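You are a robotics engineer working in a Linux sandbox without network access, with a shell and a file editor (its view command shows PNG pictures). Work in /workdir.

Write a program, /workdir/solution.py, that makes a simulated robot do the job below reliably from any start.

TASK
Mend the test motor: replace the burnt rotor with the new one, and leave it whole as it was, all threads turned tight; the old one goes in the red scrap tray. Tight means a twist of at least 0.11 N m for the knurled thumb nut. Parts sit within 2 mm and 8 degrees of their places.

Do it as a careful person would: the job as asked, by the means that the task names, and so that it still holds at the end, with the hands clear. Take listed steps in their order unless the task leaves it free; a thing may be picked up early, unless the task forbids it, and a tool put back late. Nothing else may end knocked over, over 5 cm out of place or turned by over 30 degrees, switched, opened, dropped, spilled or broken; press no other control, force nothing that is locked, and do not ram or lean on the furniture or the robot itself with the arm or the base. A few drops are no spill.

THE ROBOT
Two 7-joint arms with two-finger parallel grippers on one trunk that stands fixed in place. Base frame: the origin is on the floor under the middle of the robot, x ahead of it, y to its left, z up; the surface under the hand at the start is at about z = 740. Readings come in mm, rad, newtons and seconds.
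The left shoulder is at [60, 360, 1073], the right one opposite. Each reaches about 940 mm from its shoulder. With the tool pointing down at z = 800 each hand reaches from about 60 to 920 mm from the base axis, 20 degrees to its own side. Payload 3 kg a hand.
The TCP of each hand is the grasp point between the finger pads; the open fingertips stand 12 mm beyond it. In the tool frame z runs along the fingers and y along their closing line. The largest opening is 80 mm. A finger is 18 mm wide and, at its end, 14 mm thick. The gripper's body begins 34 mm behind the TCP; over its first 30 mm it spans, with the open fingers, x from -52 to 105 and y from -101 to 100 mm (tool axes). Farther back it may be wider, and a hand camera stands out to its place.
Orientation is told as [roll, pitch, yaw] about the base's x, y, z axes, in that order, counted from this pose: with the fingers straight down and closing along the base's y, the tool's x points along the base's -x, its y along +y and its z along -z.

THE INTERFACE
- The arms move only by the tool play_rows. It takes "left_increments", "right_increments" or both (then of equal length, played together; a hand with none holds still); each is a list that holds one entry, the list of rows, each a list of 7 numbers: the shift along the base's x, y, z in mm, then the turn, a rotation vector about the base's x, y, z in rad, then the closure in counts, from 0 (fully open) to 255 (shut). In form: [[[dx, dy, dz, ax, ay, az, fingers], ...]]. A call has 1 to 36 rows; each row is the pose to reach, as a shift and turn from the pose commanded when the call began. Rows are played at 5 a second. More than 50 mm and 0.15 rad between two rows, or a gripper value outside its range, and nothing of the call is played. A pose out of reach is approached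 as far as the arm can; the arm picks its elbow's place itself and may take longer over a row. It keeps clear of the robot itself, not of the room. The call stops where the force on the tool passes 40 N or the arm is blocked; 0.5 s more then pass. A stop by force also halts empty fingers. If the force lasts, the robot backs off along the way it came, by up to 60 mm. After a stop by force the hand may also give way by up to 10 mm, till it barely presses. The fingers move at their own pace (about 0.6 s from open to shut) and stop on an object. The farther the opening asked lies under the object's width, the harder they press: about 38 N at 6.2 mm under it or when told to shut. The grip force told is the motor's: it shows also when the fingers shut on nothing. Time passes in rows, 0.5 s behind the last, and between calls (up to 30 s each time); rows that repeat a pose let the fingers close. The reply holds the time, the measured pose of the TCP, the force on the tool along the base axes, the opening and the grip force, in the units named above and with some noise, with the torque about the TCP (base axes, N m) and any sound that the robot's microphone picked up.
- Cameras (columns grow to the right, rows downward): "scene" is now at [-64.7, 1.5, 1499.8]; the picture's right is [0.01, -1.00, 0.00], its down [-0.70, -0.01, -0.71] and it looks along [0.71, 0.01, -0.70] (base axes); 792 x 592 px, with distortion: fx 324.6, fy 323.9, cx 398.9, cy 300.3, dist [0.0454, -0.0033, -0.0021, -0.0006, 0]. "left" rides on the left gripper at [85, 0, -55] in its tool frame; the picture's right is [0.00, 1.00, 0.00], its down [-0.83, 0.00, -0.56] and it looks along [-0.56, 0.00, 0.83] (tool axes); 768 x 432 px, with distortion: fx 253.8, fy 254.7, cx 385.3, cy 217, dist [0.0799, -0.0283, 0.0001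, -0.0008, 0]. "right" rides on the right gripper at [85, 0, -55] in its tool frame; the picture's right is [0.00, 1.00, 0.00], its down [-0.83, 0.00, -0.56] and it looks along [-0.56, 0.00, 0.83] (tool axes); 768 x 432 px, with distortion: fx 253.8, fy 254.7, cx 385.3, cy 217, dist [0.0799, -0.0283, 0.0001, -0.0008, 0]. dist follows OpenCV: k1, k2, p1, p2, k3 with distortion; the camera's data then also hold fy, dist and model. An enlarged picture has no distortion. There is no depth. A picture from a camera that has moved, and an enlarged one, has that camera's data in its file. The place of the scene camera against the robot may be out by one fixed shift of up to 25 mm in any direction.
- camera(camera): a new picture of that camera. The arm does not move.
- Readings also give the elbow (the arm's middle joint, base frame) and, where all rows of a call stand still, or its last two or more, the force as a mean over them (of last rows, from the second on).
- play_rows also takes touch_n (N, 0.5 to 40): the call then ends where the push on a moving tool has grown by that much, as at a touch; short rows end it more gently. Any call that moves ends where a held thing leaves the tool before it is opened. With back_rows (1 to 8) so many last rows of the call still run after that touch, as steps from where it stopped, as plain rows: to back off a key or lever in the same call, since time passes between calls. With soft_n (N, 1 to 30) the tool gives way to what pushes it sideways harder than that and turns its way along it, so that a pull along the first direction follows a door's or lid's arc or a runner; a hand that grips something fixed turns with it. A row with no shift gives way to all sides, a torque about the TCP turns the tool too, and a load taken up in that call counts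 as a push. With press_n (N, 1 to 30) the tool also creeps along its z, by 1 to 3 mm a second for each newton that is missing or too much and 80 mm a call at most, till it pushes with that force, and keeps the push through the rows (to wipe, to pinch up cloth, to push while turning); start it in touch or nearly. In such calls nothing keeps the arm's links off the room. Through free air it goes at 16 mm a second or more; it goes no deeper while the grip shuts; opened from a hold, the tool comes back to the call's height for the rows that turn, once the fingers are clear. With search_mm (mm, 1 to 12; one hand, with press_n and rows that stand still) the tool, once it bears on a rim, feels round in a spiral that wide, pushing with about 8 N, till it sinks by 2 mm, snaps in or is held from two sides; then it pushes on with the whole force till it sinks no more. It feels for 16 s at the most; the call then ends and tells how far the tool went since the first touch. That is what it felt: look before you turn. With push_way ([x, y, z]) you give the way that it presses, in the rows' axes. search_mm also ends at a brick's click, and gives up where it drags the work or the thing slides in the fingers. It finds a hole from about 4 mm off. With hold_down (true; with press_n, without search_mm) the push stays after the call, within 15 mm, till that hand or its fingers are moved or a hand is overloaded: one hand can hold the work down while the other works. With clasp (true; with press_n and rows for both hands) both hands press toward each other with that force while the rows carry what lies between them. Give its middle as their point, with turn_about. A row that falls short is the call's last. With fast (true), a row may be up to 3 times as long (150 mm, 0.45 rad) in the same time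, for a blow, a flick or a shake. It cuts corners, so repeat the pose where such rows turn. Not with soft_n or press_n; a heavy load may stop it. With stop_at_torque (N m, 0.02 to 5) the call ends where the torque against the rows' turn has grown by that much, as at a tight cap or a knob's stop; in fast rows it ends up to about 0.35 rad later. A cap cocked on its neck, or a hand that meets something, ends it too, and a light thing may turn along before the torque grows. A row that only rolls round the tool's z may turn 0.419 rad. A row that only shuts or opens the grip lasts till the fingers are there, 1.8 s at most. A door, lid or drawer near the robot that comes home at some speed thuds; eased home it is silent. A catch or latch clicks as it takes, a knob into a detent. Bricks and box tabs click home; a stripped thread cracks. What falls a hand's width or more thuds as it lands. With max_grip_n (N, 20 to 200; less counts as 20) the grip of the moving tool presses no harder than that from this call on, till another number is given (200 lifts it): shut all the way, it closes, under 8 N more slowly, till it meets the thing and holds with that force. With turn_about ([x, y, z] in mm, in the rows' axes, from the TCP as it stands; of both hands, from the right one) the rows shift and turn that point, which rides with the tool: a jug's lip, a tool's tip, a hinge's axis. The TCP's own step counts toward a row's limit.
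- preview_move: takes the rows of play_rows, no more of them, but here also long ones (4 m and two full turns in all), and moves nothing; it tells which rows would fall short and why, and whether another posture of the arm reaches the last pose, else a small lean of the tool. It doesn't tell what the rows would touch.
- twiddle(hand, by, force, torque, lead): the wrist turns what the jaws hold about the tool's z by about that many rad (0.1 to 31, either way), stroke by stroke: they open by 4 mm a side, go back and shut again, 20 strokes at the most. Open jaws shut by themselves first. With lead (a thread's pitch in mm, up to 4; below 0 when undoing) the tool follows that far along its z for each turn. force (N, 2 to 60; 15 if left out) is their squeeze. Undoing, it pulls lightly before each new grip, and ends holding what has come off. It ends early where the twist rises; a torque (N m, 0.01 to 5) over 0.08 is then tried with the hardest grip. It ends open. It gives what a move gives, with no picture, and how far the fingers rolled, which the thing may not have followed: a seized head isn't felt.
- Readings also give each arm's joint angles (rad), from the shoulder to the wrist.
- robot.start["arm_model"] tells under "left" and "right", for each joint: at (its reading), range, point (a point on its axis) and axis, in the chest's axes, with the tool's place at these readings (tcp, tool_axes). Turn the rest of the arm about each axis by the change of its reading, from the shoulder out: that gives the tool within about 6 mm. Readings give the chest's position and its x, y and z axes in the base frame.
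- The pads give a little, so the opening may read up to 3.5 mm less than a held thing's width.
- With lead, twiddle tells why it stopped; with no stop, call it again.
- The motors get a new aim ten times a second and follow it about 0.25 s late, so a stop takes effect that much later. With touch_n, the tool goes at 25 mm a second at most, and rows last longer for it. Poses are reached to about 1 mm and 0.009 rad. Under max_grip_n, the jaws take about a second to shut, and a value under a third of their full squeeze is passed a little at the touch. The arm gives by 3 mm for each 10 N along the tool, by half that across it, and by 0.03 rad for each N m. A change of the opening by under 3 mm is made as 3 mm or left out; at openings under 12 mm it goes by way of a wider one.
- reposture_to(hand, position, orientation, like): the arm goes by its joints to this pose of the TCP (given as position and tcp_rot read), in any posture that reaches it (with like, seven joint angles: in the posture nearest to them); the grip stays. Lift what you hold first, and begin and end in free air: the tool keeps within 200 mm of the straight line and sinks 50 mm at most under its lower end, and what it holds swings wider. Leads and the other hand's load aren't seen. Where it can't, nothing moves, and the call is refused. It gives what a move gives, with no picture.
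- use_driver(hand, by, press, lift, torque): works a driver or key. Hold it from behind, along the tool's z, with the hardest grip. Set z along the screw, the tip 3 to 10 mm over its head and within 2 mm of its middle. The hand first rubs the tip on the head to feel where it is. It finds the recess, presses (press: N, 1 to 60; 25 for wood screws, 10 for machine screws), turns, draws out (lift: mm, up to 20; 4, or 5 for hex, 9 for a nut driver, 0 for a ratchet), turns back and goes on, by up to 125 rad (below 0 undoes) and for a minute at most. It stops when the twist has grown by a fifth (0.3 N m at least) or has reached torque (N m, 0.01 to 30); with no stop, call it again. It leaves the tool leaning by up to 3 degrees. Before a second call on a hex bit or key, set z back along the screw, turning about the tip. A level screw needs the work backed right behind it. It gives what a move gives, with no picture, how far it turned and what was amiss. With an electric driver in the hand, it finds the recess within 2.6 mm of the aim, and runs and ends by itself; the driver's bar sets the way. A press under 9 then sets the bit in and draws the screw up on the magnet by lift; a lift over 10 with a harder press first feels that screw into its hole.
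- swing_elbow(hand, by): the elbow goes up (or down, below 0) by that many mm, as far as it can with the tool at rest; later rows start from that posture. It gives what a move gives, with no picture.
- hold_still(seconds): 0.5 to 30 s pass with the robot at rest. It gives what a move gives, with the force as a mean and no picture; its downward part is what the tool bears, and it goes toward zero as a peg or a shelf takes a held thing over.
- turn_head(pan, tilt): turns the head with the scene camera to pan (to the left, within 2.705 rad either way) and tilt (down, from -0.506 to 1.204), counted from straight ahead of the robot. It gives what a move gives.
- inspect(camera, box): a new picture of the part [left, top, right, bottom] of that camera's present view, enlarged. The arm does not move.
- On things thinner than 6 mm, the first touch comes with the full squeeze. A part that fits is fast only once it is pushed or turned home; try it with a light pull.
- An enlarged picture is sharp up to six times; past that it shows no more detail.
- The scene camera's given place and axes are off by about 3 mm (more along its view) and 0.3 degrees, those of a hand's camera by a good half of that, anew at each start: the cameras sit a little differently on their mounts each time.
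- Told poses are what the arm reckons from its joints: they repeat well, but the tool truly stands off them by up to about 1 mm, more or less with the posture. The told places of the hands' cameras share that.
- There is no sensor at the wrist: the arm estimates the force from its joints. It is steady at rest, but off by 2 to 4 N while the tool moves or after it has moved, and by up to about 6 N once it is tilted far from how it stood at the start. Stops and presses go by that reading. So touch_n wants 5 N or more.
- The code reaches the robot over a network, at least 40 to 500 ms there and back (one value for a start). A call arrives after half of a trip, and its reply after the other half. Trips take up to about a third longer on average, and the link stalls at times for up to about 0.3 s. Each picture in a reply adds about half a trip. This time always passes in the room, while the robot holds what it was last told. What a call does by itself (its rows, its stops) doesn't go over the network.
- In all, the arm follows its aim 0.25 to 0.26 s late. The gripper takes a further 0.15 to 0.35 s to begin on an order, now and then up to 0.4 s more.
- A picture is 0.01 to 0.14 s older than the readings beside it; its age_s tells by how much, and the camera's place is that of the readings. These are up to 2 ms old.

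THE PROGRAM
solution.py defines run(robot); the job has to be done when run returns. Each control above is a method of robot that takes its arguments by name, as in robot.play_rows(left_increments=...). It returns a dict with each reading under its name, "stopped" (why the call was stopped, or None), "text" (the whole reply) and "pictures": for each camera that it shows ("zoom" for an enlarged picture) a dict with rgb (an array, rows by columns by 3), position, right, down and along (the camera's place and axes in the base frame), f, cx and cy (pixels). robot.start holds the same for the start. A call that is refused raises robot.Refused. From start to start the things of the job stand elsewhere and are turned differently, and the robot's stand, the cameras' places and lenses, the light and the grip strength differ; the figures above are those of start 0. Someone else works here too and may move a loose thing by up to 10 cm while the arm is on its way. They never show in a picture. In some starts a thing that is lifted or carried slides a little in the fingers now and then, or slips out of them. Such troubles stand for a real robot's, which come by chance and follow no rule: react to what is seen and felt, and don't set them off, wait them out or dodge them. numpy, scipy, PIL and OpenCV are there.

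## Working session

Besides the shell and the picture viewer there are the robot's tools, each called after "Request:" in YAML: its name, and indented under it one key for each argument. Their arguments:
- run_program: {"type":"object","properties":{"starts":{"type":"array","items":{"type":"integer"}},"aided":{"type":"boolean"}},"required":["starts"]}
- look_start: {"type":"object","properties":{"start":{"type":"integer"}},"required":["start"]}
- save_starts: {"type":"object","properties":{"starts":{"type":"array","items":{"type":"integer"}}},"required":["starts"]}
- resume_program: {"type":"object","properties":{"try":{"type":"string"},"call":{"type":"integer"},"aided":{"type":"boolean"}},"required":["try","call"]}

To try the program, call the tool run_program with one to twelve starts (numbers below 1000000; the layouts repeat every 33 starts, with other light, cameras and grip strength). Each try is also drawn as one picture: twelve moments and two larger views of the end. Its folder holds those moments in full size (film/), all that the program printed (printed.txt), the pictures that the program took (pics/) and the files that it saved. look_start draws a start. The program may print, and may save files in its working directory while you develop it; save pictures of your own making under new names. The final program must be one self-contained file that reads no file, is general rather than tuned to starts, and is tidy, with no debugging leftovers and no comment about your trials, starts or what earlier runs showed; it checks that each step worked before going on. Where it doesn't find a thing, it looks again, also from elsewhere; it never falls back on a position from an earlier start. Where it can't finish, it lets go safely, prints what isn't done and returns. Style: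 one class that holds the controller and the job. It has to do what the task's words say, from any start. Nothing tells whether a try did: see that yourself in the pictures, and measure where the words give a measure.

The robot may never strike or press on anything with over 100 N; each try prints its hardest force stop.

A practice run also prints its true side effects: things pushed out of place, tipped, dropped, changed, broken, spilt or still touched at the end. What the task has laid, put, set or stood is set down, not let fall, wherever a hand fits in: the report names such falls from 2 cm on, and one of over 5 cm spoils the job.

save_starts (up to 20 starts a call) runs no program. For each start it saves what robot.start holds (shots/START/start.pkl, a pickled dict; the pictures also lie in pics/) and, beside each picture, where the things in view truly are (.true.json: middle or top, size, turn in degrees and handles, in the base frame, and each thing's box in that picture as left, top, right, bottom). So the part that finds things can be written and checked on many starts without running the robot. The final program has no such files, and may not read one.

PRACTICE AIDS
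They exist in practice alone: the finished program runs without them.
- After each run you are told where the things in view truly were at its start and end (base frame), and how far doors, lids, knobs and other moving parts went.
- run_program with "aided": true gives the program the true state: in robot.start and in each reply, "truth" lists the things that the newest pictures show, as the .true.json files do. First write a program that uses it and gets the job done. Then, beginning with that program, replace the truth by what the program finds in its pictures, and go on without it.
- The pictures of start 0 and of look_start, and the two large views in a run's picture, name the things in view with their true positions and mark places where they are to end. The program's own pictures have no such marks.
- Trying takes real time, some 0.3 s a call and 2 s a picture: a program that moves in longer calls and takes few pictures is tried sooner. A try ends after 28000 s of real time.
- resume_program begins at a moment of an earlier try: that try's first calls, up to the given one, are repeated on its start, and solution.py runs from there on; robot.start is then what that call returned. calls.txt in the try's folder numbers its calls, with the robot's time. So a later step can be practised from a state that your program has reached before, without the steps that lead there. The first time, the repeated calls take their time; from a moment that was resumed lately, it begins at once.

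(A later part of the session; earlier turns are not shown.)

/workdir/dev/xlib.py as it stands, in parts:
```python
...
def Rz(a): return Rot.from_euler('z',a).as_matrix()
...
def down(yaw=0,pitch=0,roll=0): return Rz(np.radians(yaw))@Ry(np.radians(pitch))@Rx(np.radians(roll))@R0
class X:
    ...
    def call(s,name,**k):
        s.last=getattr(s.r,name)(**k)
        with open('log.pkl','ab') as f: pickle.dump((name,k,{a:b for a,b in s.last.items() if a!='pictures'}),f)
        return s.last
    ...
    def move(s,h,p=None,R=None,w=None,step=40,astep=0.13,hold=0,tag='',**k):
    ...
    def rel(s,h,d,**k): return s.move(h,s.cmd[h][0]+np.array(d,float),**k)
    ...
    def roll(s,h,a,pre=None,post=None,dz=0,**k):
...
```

```bash
cd /workdir/dev; grep -n "nut\": \[\|def stroke" -A13 bak/src1/*.py | cut -d- -f3- | cut -c1-170 | head -60; for r in 015_start0 015_start1 015_start2 015_start10 016_start1 016_start2 016_start3 016_start4 016_start6; do echo $r; grep -B1 "twiddle<" ../runs/$r/log.txt | grep -v "^--" | sed -e 's/, /,/g' | cut -c1-230; done
```

```text
0.98, 0, 0])]}
LEANS = {"nut": (0, 0.5), "rotor": (0, 0.3, 0.5), "bridge": (0,)}
# Heights over the seat at which each kind of part is clear of the motor, and is about to enter it.
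LIFTS = {"nut": (25, 12), "rotor": (115, 62), "bridge": (45, 20)}
# Turns that leave each kind of part as it is.
bak/src1/b_parts.py:110:SAME = {"nut": [turn(UP * a) @ over for over in (EYE, DOWN) for a in np.arange(12) * np.pi / 6],
        "rotor": [turn(UP * a) for a in np.arange(24) * np.pi / 12], "bridge": [EYE]}
GRIPS = {
bak/src1/b_parts.py:113:    "nut": [grip((0, 0, 10.5), DOWN, 18)]
    + [grip(p, slanted(0, tilt) @ roll, 18, cost) for roll in (EYE, FLIP)
       for p, tilt, cost in (((5.5, 0, 5.5), np.pi / 4, 2), ((3, 0, 9), 0.35, 1), ((7, 0, 0), np.pi / 2, 3))]
    + [grip((6, 0, 0), slanted(0, np.pi / 2) @ turn(UP * np.pi / 2), 13, 3)],
    "rotor": [grip((2, 0, 44), slanted(0, np.pi / 4), 14)]
    + [grip((0, 0, 0), slanted(0, np.pi / 2 + tilt) @ roll, 28, 1 + 5 * abs(skew) + 4 * abs(tilt), skew)
       for skew in (0, 0.26, -0.26, 0.52, -0.52) for tilt in (0, 0.35, -0.35, 0.7, -0.7) for roll in (EYE, FLIP)],
    "bridge": [grip((0, y, 0), slanted(np.pi / 2, tilt) @ roll, 24, 3 * abs(tilt) + abs(y) / 10)
               for y in (0, 20, -20) for tilt in (0, 0.4, -0.4, 0.75, -0.75) for roll in (EYE, FLIP)]
    + [grip(half @ p, half @ slanted(0, tilt) @ roll, 50, 2) for half in (EYE, FLIP) for roll in (EYE, FLIP)
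       for p, tilt in (((5, 0, -25), np.pi / 2), ((4, 0, -27), 3 * np.pi / 4), ((0, 0, -27), np.pi))],
}



bak/src1/e_handle.py:276:    def stroke(self, hand, way, pivot=np.zeros(3), **options):
        """Turns a nut as far as the wrist goes, about a point so far from the TCP, lets go and turns back."""
        spins = np.outer(np.linspace(0, STROKE, 14), way * self.aim[hand][1][:, 2])
        self.opening[hand] = 0
        shifts = pivot - turn(spins) @ pivot + spins * LEAD / STROKE
        stopped = self.rows(hand, [self.row(hand, shift, spin) for shift, spin in zip(shifts, spins)], **options)
        gripped = abs(self.width(hand) - GRIPS["nut"][0].width) < 4.5
        self.opening[hand] = 27
        if stopped or not gripped or self.rows(hand, [self.row(hand, spin=-spin) for spin in spins]):
            self.release(hand, 27)
            raise RuntimeError("a nut could not be turned")

    def twiddle(self, hand, way, **options):
        """Lets the wrist turn a nut on till there is a reason to stop, and returns that."""
015_start0
  #30 83.5 stroke<unscrew r 14 [719.8,-88.8,863.2] [0.002,-0.002,-1.433] F [1.4,0.9,-0.1] w 26.7 0.1 q2 -0.148 q6 1.754 
  #31 94.1 twiddle<unscrew r twiddle [719.6,-88.7,869.7] [0.003,-0.004,-2.297] F [1.0,0.7,0.2] w 17.0 25.8 q2 0.764 q6 -3.238 ['fingers rolled: -5.411','strokes: 2','stopped: it has come off its thread and is still held']
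  #61 176.7 stroke<unscrew r 14 [720.7,-155.5,865.8] [0.0,0.0,-1.522] F [0.9,-0.2,-0.5] w 26.7 0.1 q2 0.038 q6 1.84 
  #62 187.8 twiddle<unscrew r twiddle [720.8,-154.3,870.1] [0.0,0.0,-2.384] F [0.0,0.0,-0.3] w 16.8 26.0 q2 0.887 q6 -3.171 ['fingers rolled: -5.411','strokes: 2','stopped: it has come off its thread and is still held']
015_start1
  #37 118.6 stroke<unscrew l 14 [769.4,12.7,864.3] [-0.002,0.0,2.437] F [1.6,0.2,-0.1] w 27.0 0.0 q2 0.524 q6 -3.218 
  #38 129.5 twiddle<unscrew l twiddle [769.5,12.0,870.2] [0.0,0.002,1.397] F [0.7,1.5,-0.4] w 17.2 26.6 q2 -0.22 q6 1.777 ['fingers rolled: -5.236','strokes: 2','stopped: it has come off its thread and is still held']
  #65 215.4 stroke<unscrew r 14 [771.5,-53.7,864.0] [0.002,0.004,-1.417] F [-1.4,0.3,-2.0] w 26.8 0.2 q2 -0.042 q6 1.806 
  #66 226.3 twiddle<unscrew r twiddle [771.5,-53.8,869.4] [0.0,0.002,-2.276] F [1.2,-1.1,-3.4] w 17.2 25.8 q2 0.716 q6 -3.341 ['fingers rolled: -5.411','strokes: 2','stopped: it has come off its thread and is still held']
015_start2
  #30 85.5 stroke<unscrew r 14 [720.1,12.6,864.0] [0.002,-0.004,-1.314] F [-1.4,1.4,2.1] w 27.0 0.1 q2 -0.08 q6 1.798 
  #31 96.1 twiddle<unscrew r twiddle [719.9,11.9,868.9] [0.0,0.004,-2.175] F [-2.0,-0.1,2.3] w 17.3 24.0 q2 0.745 q6 -3.295 ['fingers rolled: -5.411','strokes: 2','stopped: it has come off its thread and is still held']
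  #67 210.2 stroke<unscrew r 14 [720.9,-53.6,864.3] [0.002,0.0,-1.387] F [-0.2,0.8,1.8] w 26.8 0.0 q2 -0.307 q6 1.679 
  #68 220.8 twiddle<unscrew r twiddle [720.7,-54.0,869.9] [0.004,0.002,-2.253] F [-1.1,0.2,1.5] w 17.1 24.7 q2 0.653 q6 -3.299 ['fingers rolled: -5.411','strokes: 2','stopped: it has come off its thread and is still held']
  #225 537.9 stroke<screw_on r 14 [719.8,13.3,859.7] [0.0,-0.005,-2.374] F [-2.2,2.0,-0.3] w 27.0 0.0 q2 0.407 q6 -3.222 
  #226 566.9 twiddle<screw_on r twiddle [719.5,12.9,859.0] [0.005,0.002,-0.136] F [-0.6,1.7,2.5] w 27.9 0.1 q2 -0.133 q6 0.588 ['fingers rolled: 7.714','strokes: 4','stopped: the twist at the wrist rose to the torque asked for']
015_start10
  #29 76.0 stroke<unscrew r 14 [770.3,-3.7,863.8] [0.003,0.0,-1.358] F [-0.7,-2.1,-0.1] w 26.7 0.1 q2 -0.106 q6 1.787 
  #30 100.0 twiddle<unscrew r twiddle [769.5,-4.0,869.8] [0.005,-0.003,-2.398] F [-0.2,0.1,-1.5] w 17.2 24.7 q2 0.534 q6 -3.255 ['fingers rolled: -8.378','strokes: 3','stopped: it has come off its thread and is still held']
  #60 180.3 stroke<unscrew l 14 [771.8,61.5,864.6] [-0.004,0.002,2.494] F [-0.4,-0.7,0.4] w 27.1 0.0 q2 0.476 q6 -3.206 
  #61 190.8 twiddle<unscrew l twiddle [769.7,60.8,869.3] [-0.002,0.002,1.452] F [0.2,-0.2,-1.3] w 17.2 24.5 q2 -0.335 q6 1.717 ['fingers rolled: -5.236','strokes: 2','stopped: it has come off its thread and is still held']
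  #190 430.2 stroke<screw_on r 14 [771.1,-2.8,859.4] [-0.005,0.0,-2.431] F [-0.2,-0.9,-1.9] w 26.7 0.0 q2 0.298 q6 -3.297 
  #191 469.0 twiddle<screw_on r twiddle [770.4,-2.9,857.9] [0.007,-0.007,0.862] F [-0.8,0.9,-0.9] w 28.1 0.1 q2 0.045 q6 -0.387 ['fingers rolled: 9.896','strokes: 5','stopped: the twist at the wrist rose to the torque asked for']
016_start1
  #31 98.5 stroke<unscrew l 14 [770.0,12.5,862.6] [-0.002,0.0,2.438] F [0.9,0.4,-1.1] w 26.8 0.1 q2 0.433 q6 -3.246 
  #32 109.4 twiddle<unscrew l twiddle [769.5,12.4,867.0] [0.003,0.002,1.394] F [1.0,0.9,-0.8] w 17.0 26.6 q2 -0.29 q6 1.752 ['fingers rolled: -5.236','strokes: 2','stopped: it has come off its thread and is still held']
  #59 196.7 stroke<unscrew r 14 [770.9,-54.9,860.9] [0.003,0.0,-1.419] F [-0.3,-0.1,-1.8] w 26.8 0.1 q2 0.003 q6 1.826 
  #60 207.5 twiddle<unscrew r twiddle [771.1,-55.1,866.9] [0.002,0.003,-2.285] F [-1.2,0.8,-2.4] w 17.2 26.6 q2 0.742 q6 -3.321 ['fingers rolled: -5.411','strokes: 2','stopped: it has come off its thread and is still held']
  #198 522.1 stroke<screw_on l 14 [769.5,12.3,858.6] [0.002,0.004,1.367] F [0.9,-0.7,-0.8] w 27.0 0.1 q2 -0.211 q6 1.747 
  #199 556.0 twiddle<screw_on l twiddle [769.4,13.1,855.8] [-0.012,0.002,-0.733] F [-0.5,0.8,0.5] w 0.0 0.1 q2 0.084 q6 -0.258 ['fingers rolled: 8.378','strokes: 3','stopped: the grip shut on nothing']
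016_start2
  #29 80.9 stroke<unscrew r 14 [719.5,12.9,861.6] [0.0,-0.002,-1.311] F [-0.8,1.0,0.2] w 27.0 0.0 q2 -0.066 q6 1.798 
  #30 91.5 twiddle<unscrew r twiddle [719.8,14.0,867.3] [0.003,-0.006,-2.173] F [0.0,2.2,1.5] w 17.3 24.6 q2 0.745 q6 -3.293 ['fingers rolled: -5.411','strokes: 2','stopped: it has come off its thread and is still held']
  #58 172.6 stroke<unscrew r 14 [720.0,-52.6,861.5] [0.003,0.004,-1.384] F [-1.4,1.1,0.3] w 26.8 0.1 q2 -0.532 q6 1.569 
  #59 182.9 twiddle<unscrew r twiddle [719.1,-53.7,867.3] [0.0,0.005,-2.25] F [1.0,1.5,1.9] w 17.1 23.9 q2 0.494 q6 -3.372 ['fingers rolled: -5.411','strokes: 2','stopped: it has come off its thread and is still held']
  #208 471.1 stroke<screw_on r 14 [718.9,12.7,857.7] [0.0,0.005,-2.377] F [-3.1,0.0,2.2] w 26.8 0.2 q2 0.234 q6 -3.29 
  #209 503.1 twiddle<screw_on r twiddle [718.8,11.2,857.4] [-0.007,-0.004,0.445] F [-1.9,0.5,0.9] w 0.0 19.8 q2 -0.143 q6 0.01 ['fingers rolled: 7.261','strokes: 3','stopped: the grip shut on nothing']
  #217 516.1 feel<straddle r 6 [719.7,12.8,857.1] [0.0,-0.001,-2.382] F [-0.5,3.0,3.4] w 27.0 0.0 q2 0.414 q6 -3.21 
  #218 528.9 twiddle<screw_on r twiddle [720.0,13.1,857.4] [0.001,-0.002,-2.708] F [0.2,-0.1,2.2] w 27.9 0.0 q2 0.368 q6 -2.902 ['fingers rolled: 0.192','strokes: 2','stopped: the twist at the wrist rose to the torque asked for']
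  #263 635.1 stroke<screw_on r 14 [719.0,-54.1,858.0] [0.004,-0.004,-2.457] F [-2.0,3.0,2.8] w 27.0 0.1 q2 0.134 q6 -3.323 
  #264 664.6 twiddle<screw_on r twiddle [719.7,-53.1,857.3] [0.0,0.012,0.581] F [-1.4,2.5,1.7] w 27.9 0.0 q2 -0.182 q6 -0.23 ['fingers rolled: 7.086','strokes: 4','stopped: the twist at the wrist rose to the torque asked for']
016_start3
  #30 92.7 stroke<unscrew l 14 [720.8,63.6,862.5] [-0.003,-0.004,2.473] F [0.1,-0.6,0.2] w 27.0 0.1 q2 0.773 q6 -3.033 
  #31 103.5 twiddle<unscrew l twiddle [720.7,64.1,867.3] [-0.004,0.002,1.602] F [0.4,1.1,0.2] w 17.1 26.7 q2 -0.176 q6 1.939 ['fingers rolled: -5.411','strokes: 2','stopped: it has come off its thread and is still held']
  #58 187.7 stroke<unscrew l 14 [720.8,-1.1,862.3] [0.002,-0.005,2.392] F [0.2,1.3,1.8] w 27.0 0.1 q2 0.674 q6 -3.11 
  #59 198.6 twiddle<unscrew l twiddle [721.1,-2.4,867.9] [0.004,0.002,1.353] F [-1.1,1.3,-0.3] w 17.1 26.5 q2 -0.195 q6 1.768 ['fingers rolled: -5.236','strokes: 2','stopped: it has come off its thread and is still held']
  #182 460.1 stroke<screw_on l 14 [722.6,63.2,857.9] [-0.002,0.005,1.403] F [-0.7,1.3,0.6] w 27.0 0.1 q2 -0.239 q6 1.705 
  #183 505.6 twiddle<screw_on l twiddle [720.8,63.1,853.2] [0.002,0.009,-0.879] F [-0.8,-0.2,2.4] w 0.0 26.1 q2 0.15 q6 -0.382 ['fingers rolled: 11.694','strokes: 4','stopped: the grip shut on nothing']
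016_start4
  #29 87.7 stroke<unscrew r 14 [719.3,12.1,861.4] [0.005,0.002,-1.307] F [-0.3,0.4,-0.9] w 26.9 0.0 q2 -0.068 q6 1.791 
  #30 98.5 twiddle<unscrew r twiddle [719.0,11.6,866.6] [0.002,0.0,-2.175] F [-1.4,0.2,-1.9] w 17.3 27.7 q2 0.75 q6 -3.292 ['fingers rolled: -5.411','strokes: 2','stopped: it has come off its thread and is still held']
  #58 185.9 stroke<unscrew r 14 [719.5,-54.0,861.5] [0.002,-0.005,-1.389] F [0.2,-0.3,-0.3] w 26.7 0.2 q2 -0.581 q6 1.557 
  #59 196.7 twiddle<unscrew r twiddle [719.3,-54.3,866.7] [0.003,0.002,-2.255] F [-0.8,0.5,0.0] w 17.1 27.8 q2 0.456 q6 -3.379 ['fingers rolled: -5.411','strokes: 2','stopped: it has come off its thread and is still held']
  #201 509.7 stroke<screw_on r 14 [716.4,12.7,857.9] [0.005,0.004,-2.375] F [-0.6,0.9,-0.3] w 26.7 0.1 q2 0.143 q6 -3.325 
  #202 554.9 twiddle<screw_on r twiddle [719.6,12.6,854.2] [-0.005,-0.002,1.625] F [-0.2,0.3,0.1] w 0.0 28.1 q2 0.133 q6 -1.051 ['fingers rolled: 11.694','strokes: 4','stopped: the grip shut on nothing']
016_start6
  #33 93.3 stroke<unscrew l 14 [769.0,61.2,862.0] [0.0,0.002,2.496] F [-1.8,0.3,-0.4] w 26.7 0.1 q2 0.752 q6 -3.105 
  #34 103.8 twiddle<unscrew l twiddle [769.4,61.7,867.6] [0.0,0.002,1.454] F [0.2,1.0,-0.1] w 16.8 27.3 q2 -0.094 q6 1.813 ['fingers rolled: -5.236','strokes: 2','stopped: it has come off its thread and is still held']
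  #61 182.9 stroke<unscrew l 14 [768.2,-4.4,862.3] [-0.002,0.005,2.412] F [0.9,3.5,0.6] w 26.7 0.0 q2 0.677 q6 -3.199 
  #62 193.1 twiddle<unscrew l twiddle [767.7,-4.3,868.0] [-0.003,0.0,1.203] F [1.9,3.0,-1.2] w 17.1 26.1 q2 -0.019 q6 1.674 ['fingers rolled: -5.061','strokes: 2','stopped: it has come off its thread and is still held']
  #188 435.4 stroke<screw_on l 14 [767.1,63.0,857.4] [0.003,0.002,1.424] F [1.0,2.3,0.6] w 26.7 0.0 q2 -0.243 q6 1.721 
  #189 464.7 twiddle<screw_on l twiddle [768.4,62.9,858.9] [-0.003,0.005,-1.911] F [1.4,0.7,-2.5] w 27.9 0.0 q2 0.291 q6 -1.393 ['fingers rolled: 7.383','strokes: 4','stopped: the twist at the wrist rose to the torque asked for']
  #222 533.6 stroke<screw_on l 14 [769.2,-1.8,858.1] [-0.003,0.001,1.351] F [0.2,2.4,-0.3] w 26.7 0.0 q2 -0.164 q6 1.77 
  #223 536.7 twiddle<screw_on l twiddle [769.3,-1.9,858.2] [-0.003,0.002,1.345] F [-0.1,2.6,-0.8] w 0.0 18.2 q2 -0.162 q6 1.766 ['fingers rolled: 0.0','strokes: 0','stopped: the jaws are shut,and hold nothing']
```

```bash
cd /workdir/dev; cat xlib.py | cut -c1-200; cat e9.py | cut -c1-200 | head -40; sed -n 1,22p ../runs/016_start0/calls.txt | cut -c1-120
```

```text
import numpy as np, cv2, pickle
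from scipy.spatial.transform import Rotation as Rot
R0=np.diag([-1.,1,-1])
def Rz(a): return Rot.from_euler('z',a).as_matrix()
def Ry(a): return Rot.from_euler('y',a).as_matrix()
def Rx(a): return Rot.from_euler('x',a).as_matrix()
def down(yaw=0,pitch=0,roll=0): return Rz(np.radians(yaw))@Ry(np.radians(pitch))@Rx(np.radians(roll))@R0
class X:
    def __init__(s,robot):
        s.r=robot; s.last=robot.start; s.g={'left':0,'right':0}; s.n=0
        for h in s.g:
            w=s.last[h+'_gripper_width']
            if s.last[h+'_gripper_force']>5: s.g[h]=255
            else: s.g[h]=s.counts(w)
        s.cmd={h:s.pose(h) for h in s.g}
    def counts(s,w): return float(np.clip((80-w)/80*255,0,255))
    def pose(s,h):
        return np.array(s.last[h+'_position'],float), Rot.from_euler('xyz',s.last[h+'_tcp_rot']).as_matrix()@R0
    def show(s,h,tag=''):
        l=s.last
        print(tag,'t',l['t'],h,l[h+'_position'],l[h+'_tcp_rot'],'F',l[h+'_wrist_force'],'T',l[h+'_wrist_torque'],'w',l[h+'_gripper_width'],l[h+'_gripper_force'],'stop',l['stopped'])
        ex=[x for x in l['text'].split('\n') if not x.startswith(('left_','right_','t:','chest','head')) and 'joints allow' not in x]
        if ex: print('   >>',ex)
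    def call(s,name,**k):
        s.last=getattr(s.r,name)(**k)
        with open('log.pkl','ab') as f: pickle.dump((name,k,{a:b for a,b in s.last.items() if a!='pictures'}),f)
        return s.last
    def sync(s,h): s.cmd[h]=s.pose(h)
    def move(s,h,p=None,R=None,w=None,step=40,astep=0.13,hold=0,tag='',**k):
        p0,Ra=s.cmd[h]
        p=p0 if p is None else np.array(p,float); R=Ra if R is None else R
        if w is not None: s.g[h]=s.counts(w)
        d=p-p0; rv=Rot.from_matrix(R@Ra.T).as_rotvec()
        n=max(1,int(np.ceil(max(np.linalg.norm(d)/step,np.linalg.norm(rv)/astep))))
        fr=list(np.arange(1,n+1)/n)+[1.0]*hold; f0=0
        while fr:
            ch,fr=fr[:36],fr[36:]
            rows=[[*map(float,d*(f-f0)),*map(float,rv*(f-f0)),s.g[h]] for f in ch]
            f0=ch[-1]
            s.call('play_rows',**{h+'_increments':[rows]},**k)
            if s.last['stopped']: break
        if s.last['stopped'] or 'press_n' in k or 'soft_n' in k: s.sync(h)
        else: s.cmd[h]=(p,R)
        s.show(h,tag); return s.last
    def rel(s,h,d,**k): return s.move(h,s.cmd[h][0]+np.array(d,float),**k)
    def pic(s,cam,name,box=None):
        if box is None: r=s.r.camera(camera=cam); p=r['pictures'][cam]
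        else: r=s.r.inspect(camera=cam,box=[float(b) for b in box]); p=r['pictures']['zoom']
        cv2.imwrite(name+'.png',p['rgb'][:,:,::-1])
        pickle.dump(dict(pic=p,last={k:v for k,v in s.last.items() if k!='pictures'},truth=r.get('truth'),text=r['text']),open(name+'.pkl','wb'))
        return p
    def cam_pose(s,h):
        p,R=s.pose(h)
        return p+R@np.array([85,0,-55.]), R@np.array([[0,1,0],[-.8266,0,-.5627],[-.5627,0,.8266]]).T
    def zoom(s,h,name,P,size):
        c,A=s.cam_pose(h); q=A.T@(np.array(P,float)-c); k=s.r.start['pictures'][h] if h in s.r.start.get('pictures',{}) else dict(f=254,cx=384,cy=216)
        u=k['cx']+k['f']*q[0]/q[2]; v=k['cy']+k['f']*q[1]/q[2]; r=k['f']*size/2/q[2]
        return s.pic(h,name,[max(0,u-r),max(0,v-r),min(768,u+r),min(432,v+r)])
    def look(s,h,P,dist,yaw=0,pitch=0,**k):
        R=down(yaw,pitch); al=R@np.array([-.5627,0,.8266])
        c=np.array(P,float)-al*dist
        return s.move(h,c-R@np.array([85,0,-55.]),R,**k)

    def truth(s,*names):
        r=s.r.camera(camera='right')
        print('   truth',[(t['name'],t['centre'],t['yaw'],t.get('tilt')) for t in r.get('truth',[]) if 'centre' in t and any(n in t['name'] for n in names)])
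    def roll(s,h,a,pre=None,post=None,dz=0,**k):
        # a about the tool z (down)
        p,R=s.cmd[h]; ax=R[:,2]; n=int(np.ceil(abs(a)/0.41)); rows=[]
        if pre is not None: s.g[h]=s.counts(pre); rows.append([0,0,0,0,0,0,s.g[h]])
        for i in range(1,n+1): rows.append([0,0,dz*i/n,*map(float,ax*a*i/n),s.g[h]])
        if post is not None: rows.append(list(rows[-1])); s.g[h]=s.counts(post); rows.append(rows[-1][:6]+[s.g[h]])
        s.call('play_rows',**{h+'_increments':[rows]},**k)
        if s.last['stopped']: s.sync(h)
        else: s.cmd[h]=(p+[0,0,dz],Rot.from_rotvec(ax*a).as_matrix()@R)
        s.show(h,'roll'); print('      q7',s.last[h+'_joint angles'][6])
def tilted(az,al):
    w=level(az); z=-w*np.sin(al)-UP*np.cos(al); x=w*np.cos(al)-UP*np.sin(al); return np.column_stack([x,np.cross(z,x),z])
def run(robot):
    j=Dbg(robot); j.verbose=False; T={}
    def keep(name,h,r):
        p=r['pictures'].get(h) or r['pictures']['zoom']; p=dict(p); cv2.imwrite(name+'.png',p.pop('rgb')[:,:,::-1])
        pickle.dump(dict(pic=p,hand=h,last={k:v for k,v in j.state.items() if k!='pictures'},truth=r.get('truth')),open(name+'.pkl','wb'))
        for t in r.get('truth') or []:
            if 'centre' in t: T[t['name']]=t
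    for t in robot.start.get('truth') or []:
        if 'centre' in t: T[t['name']]=t
    for h in HANDS: j.opening[h]=60; j.move(h,(np.append(j.aim[h][0][:2],1080),DOWN))
    for h in sorted(HANDS,key=lambda h:SIDE[h]*j.aim[h][0][1]): j.move(h,(np.array([650,SIDE[h]*170,1080.]),DOWN))
    for h in HANDS:
        keep('s'+h[0],h,robot.camera(camera=h))
        keep('f'+h[0],h,robot.inspect(camera=h,box=[257,240,513,384]))
    if 'leaflet' not in T: return
    def pr(n): t=T[n]; return np.array([*t['centre'][:2],740.]),turn(UP*np.radians(t['yaw']-90))
    p,R=pr('leaflet'); j.things['leaflet']=(p+R@[96,0,0],R)
    j.things['tray']=pr('red scrap tray'); j.things['motor']=pr('motor frame'); m=j.things['motor'][0]
    j.things['bridge']=(m+UP*102,EYE); j.things['a nut']=(m+[0,33,115],EYE); j.things['b nut']=(m+[0,-33,115],EYE)
    h='right' if m[1]<0 else 'left'; o=HANDS[h=='left']
    j.move(o,(np.array([600,SIDE[o]*440,1080.]),DOWN))
    def zoom(name,P,size):
        t,R=j.pose(h); c=t+R@[85,0,-55.]; A=R@np.array([[0,1,0],[-.8266,0,-.5627],[-.5627,0,.8266]]).T
        q=A.T@(P-c); x=q[:2]/q[2]; x=x*(1+.08*(x@x)-.028*(x@x)**2); u,v=254*x+[385,217]; r=254*size/2/q[2]
        keep(name,h,robot.inspect(camera=h,box=[float(b) for b in (max(0,u-r),max(0,v-r),min(768,u+r),min(432,v+r))]))
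    for k,yaw in enumerate((0.5*SIDE[h],-1.4*SIDE[h])):
        j.travel(h,(m+UP*160,upright(yaw))); zoom('m%d'%k,m+UP*95,110)
    n=np.array(T['new rotor']['centre'])
    P=[(n+UP*z+level(a)*d,tilted(a,al)) for z in (70,120,170) for a in np.arange(0,6.28,.52) for al,d in ((0,0),(.3,20),(-.3,-20))]
    r=j.rate(h,P,60); r=np.minimum(r,15)-np.array([p[2] for p,_ in P])/20
    j.travel(h,P[r.argmax()]); zoom('r',n,130); keep('w',h,robot.camera(camera=h))
1 1.2 s play_rows
2 2.8 s play_rows
3 3.9 s play_rows
4 5.3 s play_rows
5 5.5 s camera
6 5.8 s inspect
7 6.1 s camera
8 6.3 s inspect
9 13.4 s play_rows
10 15.5 s play_rows
11 15.6 s inspect
12 22.8 s play_rows
13 22.9 s inspect
14 24.0 s play_rows
15 25.9 s play_rows
16 29.8 s play_rows
17 33.6 s play_rows
18 37.5 s play_rows
19 38.8 s play_rows
20 40.2 s play_rows
21 41.7 s swing_elbow
22 46.5 s play_rows
```

```bash
cd /workdir/dev; cat > e10.py <<'E'
def run(robot):
    x=X(robot); h='right'
    def tr(tag):
        r=robot.inspect(camera=h,box=[285,220,485,400]); cv2.imwrite('s%s.png'%tag,r['pictures']['zoom']['rgb'][:,:,::-1])
        print(tag,x.last[h+'_position'],x.last[h+'_tcp_rot'][2],x.last[h+'_wrist_force'],[(t['name'][:5],t['centre'],t.get('tilt')) for t in r['truth'] if 'centre' in t and t['name'][:5] in('motor','knurl')])
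    x.show=lambda *a:None
    tr('a'); x.move(h,w=27); tr('b')
    for i in range(20):
        x.move(h,R=Rz(-0.26)@x.cmd[h][1],astep=0.4); tr('%02d'%i)
    x.rel(h,[0,0,60]); x.move(h,[800,-230,900],down(0)); x.move(h,[800,-230,765])
    for w in (27,0):
        x.move(h,w=w,hold=3); x.call('hold_still',seconds=1); 
        for k in range(14):
            x.move(h,[800,-230,756-k*.8],hold=3); print(w,756-k*.8,x.last[h+'_position'],x.last[h+'_wrist_force'])
        x.move(h,[800,-230,765])
E
cat xlib.py e10.py > ../solution.py
```

```text
(no output)
```

Request:
resume_program:
  try: "016_start0"
  call: 16
  aided: true

```text
start 0: the program ran to its end; ended at 109 s after 80 calls; force stops 0; side effects: none; picture: runs/017_start0/film.png
truly, at the start (base frame, mm): motor frame middle [720.0, -120.0, 798.0], turned 90.0 degrees; field stator middle [720.0, -120.0, 793.0], turned 90.0 degrees; new rotor middle [621.0, -62.0, 754.0], turned 28.0 degrees; bearing bridge middle [720.0, -120.0, 827.0], turned 90.0 degrees; knurled thumb nut middle [720.0, -153.0, 848.0], turned 90.0 degrees; knurled thumb nut middle [720.0, -87.0, 848.0], turned 90.0 degrees; burnt rotor middle [720.0, -120.0, 798.0], turned 90.0 degrees; red scrap tray top [720.0, 105.0, 743.0], turned 90.0 degrees; rotor holder middle [720.0, -300.0, 748.0], turned 90.0 degrees; leaflet middle [474.0, -123.0, 873.0], turned 91.0 degrees; red scrap tray middle [720.0, 105.0, 760.0], turned 90.0 degrees
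truly, at the end (base frame, mm): motor frame middle [720.0, -120.0, 798.0], turned 90.0 degrees; field stator middle [720.0, -120.0, 793.0], turned 90.0 degrees; new rotor middle [621.0, -62.0, 754.0], turned 28.0 degrees; bearing bridge middle [720.0, -121.0, 827.0], turned 90.0 degrees; knurled thumb nut middle [720.0, -153.0, 848.0], turned 90.0 degrees; knurled thumb nut middle [720.0, -87.0, 849.0], turned 27.0 degrees; burnt rotor middle [720.0, -120.0, 798.0], turned 90.0 degrees; red scrap tray top [720.0, 105.0, 743.0], turned 90.0 degrees; rotor holder middle [720.0, -300.0, 748.0], turned 90.0 degrees; leaflet middle [474.0, -123.0, 873.0], turned 91.0 degrees; red scrap tray middle [720.0, 105.0, 760.0], turned 90.0 degrees
)]
13 [719.9, -89.5, 857.6] 0.134 [0.1, 0.0, 0.1] [('motor', [720.0, -120.0, 798.0], 0), ('knurl', [720.0, -153.0, 848.0], 0), ('knurl', [720.0, -87.0, 849.0], 0)]
14 [720.1, -89.3, 857.5] -0.125 [0.0, 0.2, 1.0] [('motor', [720.0, -120.0, 798.0], 0), ('knurl', [720.0, -153.0, 848.0], 0), ('knurl', [720.0, -87.0, 849.0], 0)]
15 [720.2, -89.0, 857.6] -0.387 [0.2, -0.7, 0.2] [('motor', [720.0, -120.0, 798.0], 0), ('knurl', [720.0, -153.0, 848.0], 0), ('knurl', [720.0, -87.0, 849.0], 0)]
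16 [720.4, -89.5, 857.7] -0.648 [1.1, 0.7, 0.6] [('motor', [720.0, -120.0, 798.0], 0), ('knurl', [720.0, -153.0, 848.0], 0), ('knurl', [720.0, -87.0, 849.0], 0)]
17 [720.2, -89.0, 857.9] -0.906 [-1.0, 1.4, 0.8] [('motor', [720.0, -120.0, 798.0], 0), ('knurl', [720.0, -153.0, 848.0], 0), ('knurl', [720.0, -87.0, 849.0], 0)]
18 [720.1, -89.0, 857.9] -1.17 [0.5, 1.3, -0.1] [('motor', [720.0, -120.0, 798.0], 0), ('knurl', [720.0, -153.0, 848.0], 0), ('knurl', [720.0, -87.0, 849.0], 0)]
19 [720.4, -89.3, 858.2] -1.424 [1.4, 0.3, 1.1] [('motor', [720.0, -120.0, 798.0], 0), ('knurl', [720.0, -153.0, 848.0], 0), ('knurl', [720.0, -87.0, 849.0], 0)]
27 756.0 [800.3, -229.9, 756.3] [0.5, 0.2, -0.2]
27 755.2 [800.6, -230.1, 755.3] [0.4, 0.0, 0.1]
27 754.4 [800.5, -230.0, 754.2] [-0.1, 0.3, 0.9]
27 753.6 [800.5, -230.0, 754.2] [0.0, 0.3, 0.9]
27 752.8 [800.3, -230.0, 753.4] [0.1, -0.2, 0.5]
27 752.0 [800.4, -229.9, 752.9] [-0.2, 0.5, 1.7]
27 751.2 [800.4, -229.9, 752.9] [-0.8, 0.4, 3.1]
27 750.4 [800.4, -229.9, 752.8] [-1.9, 0.0, 4.8]
27 749.6 [800.4, -229.9, 752.8] [-3.1, -0.1, 6.7]
27 748.8 [800.4, -229.9, 752.8] [-3.2, -0.2, 6.8]
27 748.0 [800.4, -229.9, 752.8] [-4.2, -0.3, 8.6]
27 747.2 [800.4, -229.9, 752.8] [-5.3, -0.5, 10.5]
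27 746.4 [800.4, -229.9, 752.8] [-6.5, -0.8, 12.3]
27 745.6 [800.4, -229.9, 752.8] [-7.5, -0.9, 14.1]
0 756.0 [800.7, -230.5, 756.6] [0.4, 0.6, 0.6]
0 755.2 [801.1, -230.3, 755.6] [0.2, 1.1, 0.9]
0 754.4 [800.9, -230.3, 754.4] [0.6, 0.5, 0.4]
0 753.6 [800.9, -230.3, 754.4] [0.6, 0.6, 0.4]
0 752.8 [801.1, -230.2, 753.6] [1.1, 1.2, 0.6]
0 752.0 [800.9, -230.2, 752.7] [0.4, 1.4, 0.7]
0 751.2 [800.9, -230.3, 752.7] [-0.1, 1.3, 2.6]
0 750.4 [800.9, -230.3, 752.7] [-1.3, 1.1, 4.6]
0 749.6 [800.9, -230.3, 752.7] [-2.4, 0.8, 6.5]
0 748.8 [800.9, -230.3, 752.7] [-2.3, 0.8, 6.3]
0 748.0 [800.9, -230.3, 752.7] [-3.4, 0.7, 8.3]
0 747.2 [800.9, -230.3, 752.7] [-4.6, 0.3, 10.2]
0 746.4 [800.9, -230.3, 752.7] [-5.8, 0.1, 11.9]
0 745.6 [800.9, -230.3, 752.7] [-6.9, 0.0, 13.7]
```

```bash
cd /workdir/runs/017_start0; head -15 printed.txt | cut -c1-200; python -c "
import cv2,numpy as np
ims=[cv2.resize(cv2.imread('s%s.png'%t),(426,384)) for t in ['a','b','01','02','03','04','13','14','15']]
cv2.imwrite('/tmp/a.png',np.vstack([np.hstack(ims[i:i+3]) for i in (0,3,6)]))"
```

```text
a [719.6, -89.2, 857.3] -2.505 [0.5, 0.2, 1.6] [('motor', [720.0, -120.0, 798.0], 0), ('knurl', [720.0, -153.0, 848.0], 0), ('knurl', [720.0, -87.0, 849.0], 0)]
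b [719.6, -89.2, 857.3] -2.508 [0.4, 1.1, 1.2] [('motor', [720.0, -120.0, 798.0], 0), ('knurl', [720.0, -153.0, 848.0], 0), ('knurl', [720.0, -87.0, 849.0], 0)]
00 [720.0, -88.8, 858.0] -2.769 [0.4, 1.4, 0.4] [('motor', [720.0, -120.0, 798.0], 0), ('knurl', [720.0, -153.0, 848.0], 0), ('knurl', [720.0, -87.0, 849.0], 0)]
01 [720.2, -89.1, 857.6] -3.028 [0.3, 0.7, 0.4] [('motor', [720.0, -120.0, 798.0], 0), ('knurl', [720.0, -153.0, 848.0], 0), ('knurl', [720.0, -87.0, 849.0], 0)]
02 [720.3, -89.8, 857.3] 2.993 [0.6, 0.3, 0.0] [('motor', [720.0, -120.0, 798.0], 0), ('knurl', [720.0, -153.0, 848.0], 0), ('knurl', [720.0, -87.0, 849.0], 0)]
03 [720.3, -89.0, 857.6] 2.735 [-0.6, 0.8, 0.4] [('motor', [720.0, -120.0, 798.0], 0), ('knurl', [720.0, -153.0, 848.0], 0), ('knurl', [720.0, -87.0, 849.0], 0)]
04 [720.0, -88.9, 857.1] 2.475 [-0.4, 0.6, -0.5] [('motor', [720.0, -120.0, 798.0], 0), ('knurl', [720.0, -153.0, 848.0], 0), ('knurl', [720.0, -87.0, 849.0], 0)]
05 [719.8, -89.8, 857.9] 2.215 [-0.1, -0.5, 0.4] [('motor', [720.0, -120.0, 798.0], 0), ('knurl', [720.0, -153.0, 848.0], 0), ('knurl', [720.0, -87.0, 849.0], 0)]
06 [719.6, -88.6, 857.8] 1.953 [-0.4, 0.1, 0.0] [('motor', [720.0, -120.0, 798.0], 0), ('knurl', [720.0, -153.0, 848.0], 0), ('knurl', [720.0, -87.0, 849.0], 0)]
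07 [720.1, -89.7, 857.3] 1.691 [-0.3, 1.0, -0.1] [('motor', [720.0, -120.0, 798.0], 0), ('knurl', [720.0, -153.0, 848.0], 0), ('knurl', [720.0, -87.0, 849.0], 0)]
08 [720.0, -89.2, 857.6] 1.429 [0.4, 1.0, 0.7] [('motor', [720.0, -120.0, 798.0], 0), ('knurl', [720.0, -153.0, 848.0], 0), ('knurl', [720.0, -87.0, 849.0], 0)]
09 [719.9, -89.5, 857.0] 1.173 [-0.3, 0.1, 0.0] [('motor', [720.0, -120.0, 798.0], 0), ('knurl', [720.0, -153.0, 848.0], 0), ('knurl', [720.0, -87.0, 849.0], 0)]
10 [719.7, -88.8, 857.6] 0.912 [0.9, 0.0, 0.3] [('motor', [720.0, -120.0, 798.0], 0), ('knurl', [720.0, -153.0, 848.0], 0), ('knurl', [720.0, -87.0, 849.0], 0)]
11 [719.7, -88.6, 857.8] 0.654 [0.4, -0.4, 0.0] [('motor', [720.0, -120.0, 798.0], 0), ('knurl', [720.0, -153.0, 848.0], 0), ('knurl', [720.0, -87.0, 849.0], 0)]
12 [719.7, -89.3, 857.8] 0.391 [0.4, 0.1, 0.8] [('motor', [720.0, -120.0, 798.0], 0), ('knurl', [720.0, -153.0, 848.0], 0), ('knurl', [720.0, -87.0, 849.0], 0)]
```

View /tmp/a.png

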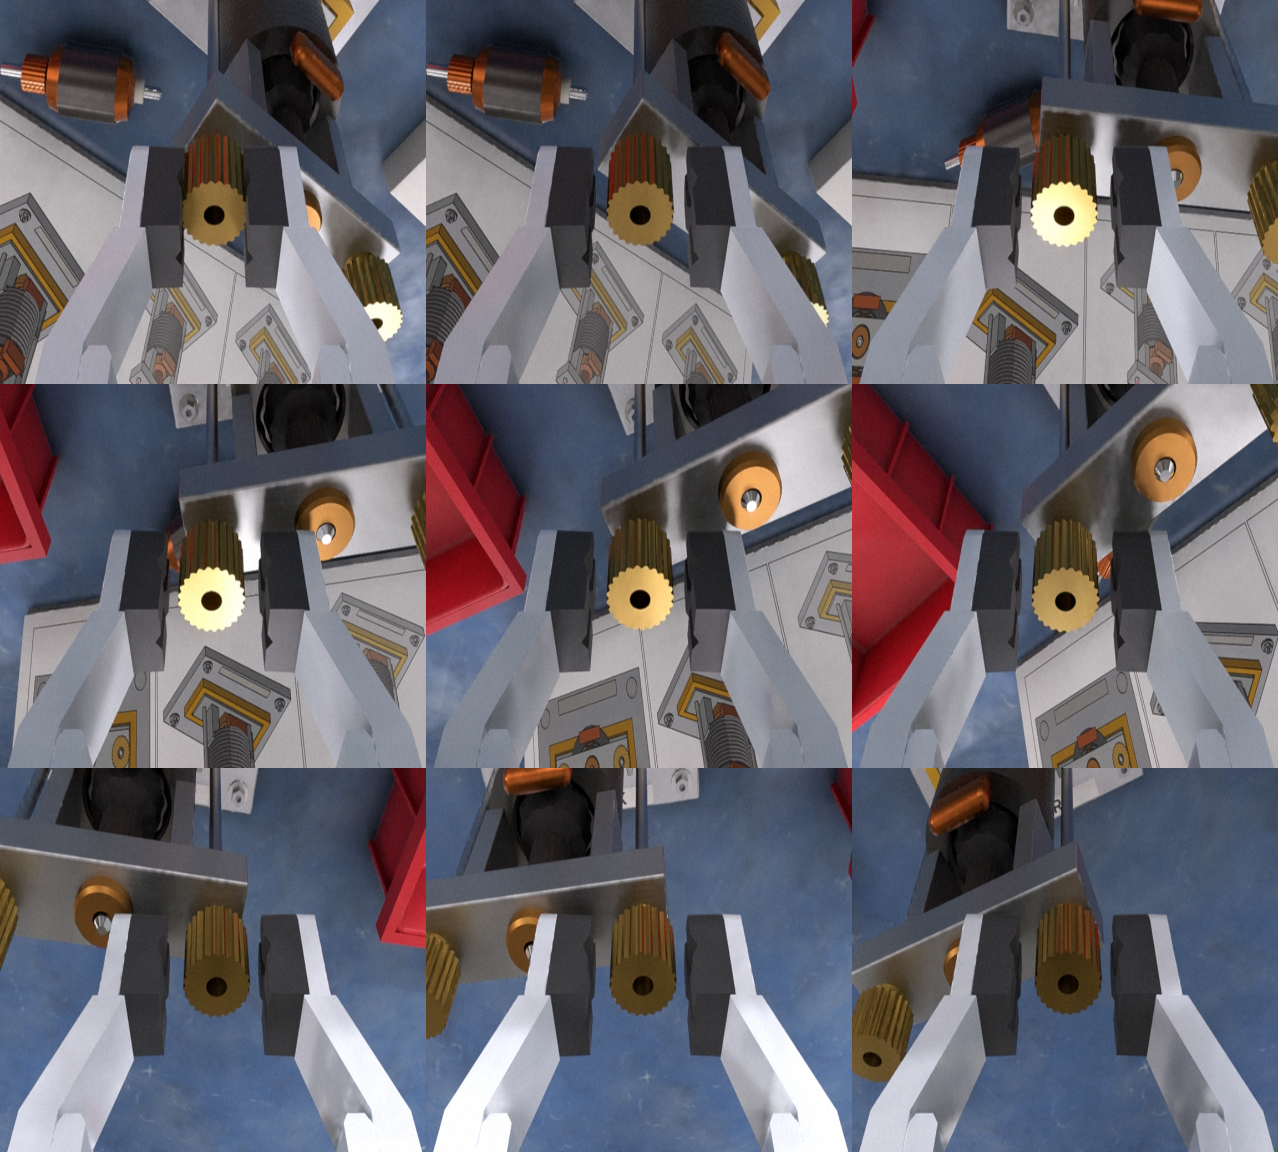

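```bash
cd /workdir/dev; cat > e10.py <<'E'
def run(robot):
    x=X(robot); h='right'
    def tr(tag):
        r=robot.inspect(camera=h,box=[285,220,485,400]); cv2.imwrite('s%s.png'%tag,r['pictures']['zoom']['rgb'][:,:,::-1])
        print(tag,x.last[h+'_position'],x.last[h+'_tcp_rot'][2],x.last[h+'_gripper_width'],x.last[h+'_wrist_force'],[(t['name'][:5],t['centre'],t.get('tilt')) for t in r['truth'] if 'centre' in t and t['name'][:5] in('motor','knurl')])
    x.show=lambda *a:None
    tr('a'); x.call('hold_still',seconds=1); tr('b'); x.move(h,w=0); tr('c')
    for i in range(4):
        x.roll(h,-1.3,dz=0.16); tr('%02d'%i)
E
cat xlib.py e10.py > ../solution.py
```

```text
(no output)
```

Request:
resume_program:
  try: "016_start0"
  call: 17
  aided: true

```text
start 0: the program ran to its end; ended at 44 s after 13 calls; force stops 0; side effects: none; picture: runs/018_start0/film.png
truly, at the start (base frame, mm): motor frame middle [720.0, -120.0, 798.0], turned 90.0 degrees; field stator middle [720.0, -120.0, 793.0], turned 90.0 degrees; new rotor middle [621.0, -62.0, 754.0], turned 28.0 degrees; bearing bridge middle [720.0, -120.0, 827.0], turned 90.0 degrees; knurled thumb nut middle [720.0, -153.0, 848.0], turned 90.0 degrees; knurled thumb nut middle [720.0, -87.0, 848.0], turned 90.0 degrees; burnt rotor middle [720.0, -120.0, 798.0], turned 90.0 degrees; red scrap tray top [720.0, 105.0, 743.0], turned 90.0 degrees; rotor holder middle [720.0, -300.0, 748.0], turned 90.0 degrees; leaflet middle [474.0, -123.0, 873.0], turned 91.0 degrees; red scrap tray middle [720.0, 105.0, 760.0], turned 90.0 degrees
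truly, at the end (base frame, mm): motor frame middle [652.0, -116.0, 769.0], turned 112.0 degrees; field stator middle [656.0, -114.0, 770.0], turned 112.0 degrees; new rotor middle [616.0, -63.0, 754.0], turned 25.0 degrees; bearing bridge middle [625.0, -127.0, 762.0], turned 113.0 degrees; knurled thumb nut middle [619.0, -164.0, 755.0], turned 112.0 degrees; knurled thumb nut middle [593.0, -103.0, 760.0], turned 108.0 degrees; burnt rotor middle [650.0, -117.0, 768.0], turned 107.0 degrees; red scrap tray top [720.0, 105.0, 743.0], turned 90.0 degrees; red scrap tray middle [720.0, 105.0, 760.0], turned 90.0 degrees; rotor holder middle [720.0, -300.0, 748.0], turned 90.0 degrees; leaflet middle [474.0, -123.0, 873.0], turned 91.0 degrees
a [720.1, -89.6, 857.6] -1.428 26.9 [1.2, -0.6, 1.2] [('motor', [652.0, -116.0, 769.0], 103), ('knurl', [619.0, -164.0, 755.0], 103), ('knurl', [593.0, -103.0, 760.0], 103)]
b [720.0, -89.5, 857.6] -1.421 26.9 [1.0, -0.3, 1.3] [('motor', [652.0, -116.0, 769.0], 103), ('knurl', [619.0, -164.0, 755.0], 103), ('knurl', [593.0, -103.0, 760.0], 103)]
c [720.1, -89.5, 857.6] -1.421 0.0 [1.0, -0.3, 1.4] [('motor', [652.0, -116.0, 769.0], 103), ('knurl', [619.0, -164.0, 755.0], 103), ('knurl', [593.0, -103.0, 760.0], 103)]
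      q7 0.541
00 [719.7, -89.5, 857.6] -0.117 0.0 [0.0, 0.7, 0.1] [('motor', [652.0, -116.0, 769.0], 103), ('knurl', [619.0, -164.0, 755.0], 103), ('knurl', [593.0, -103.0, 760.0], 103)]
      q7 -0.634
01 [719.6, -89.1, 858.2] 1.182 0.0 [0.4, 1.3, 0.7] [('motor', [652.0, -116.0, 769.0], 103), ('knurl', [619.0, -164.0, 755.0], 103), ('knurl', [593.0, -103.0, 760.0], 103)]
      q7 -1.833
02 [719.8, -88.2, 858.4] 2.487 0.0 [0.4, 0.7, -0.1] [('motor', [652.0, -116.0, 769.0], 103), ('knurl', [619.0, -164.0, 755.0], 103), ('knurl', [593.0, -103.0, 760.0], 103)]
      q7 -3.037
03 [719.6, -89.1, 858.3] -2.501 0.0 [1.1, 0.4, -0.6] [('motor', [652.0, -116.0, 769.0], 103), ('knurl', [619.0, -164.0, 755.0], 103), ('knurl', [593.0, -103.0, 760.0], 103)]
```

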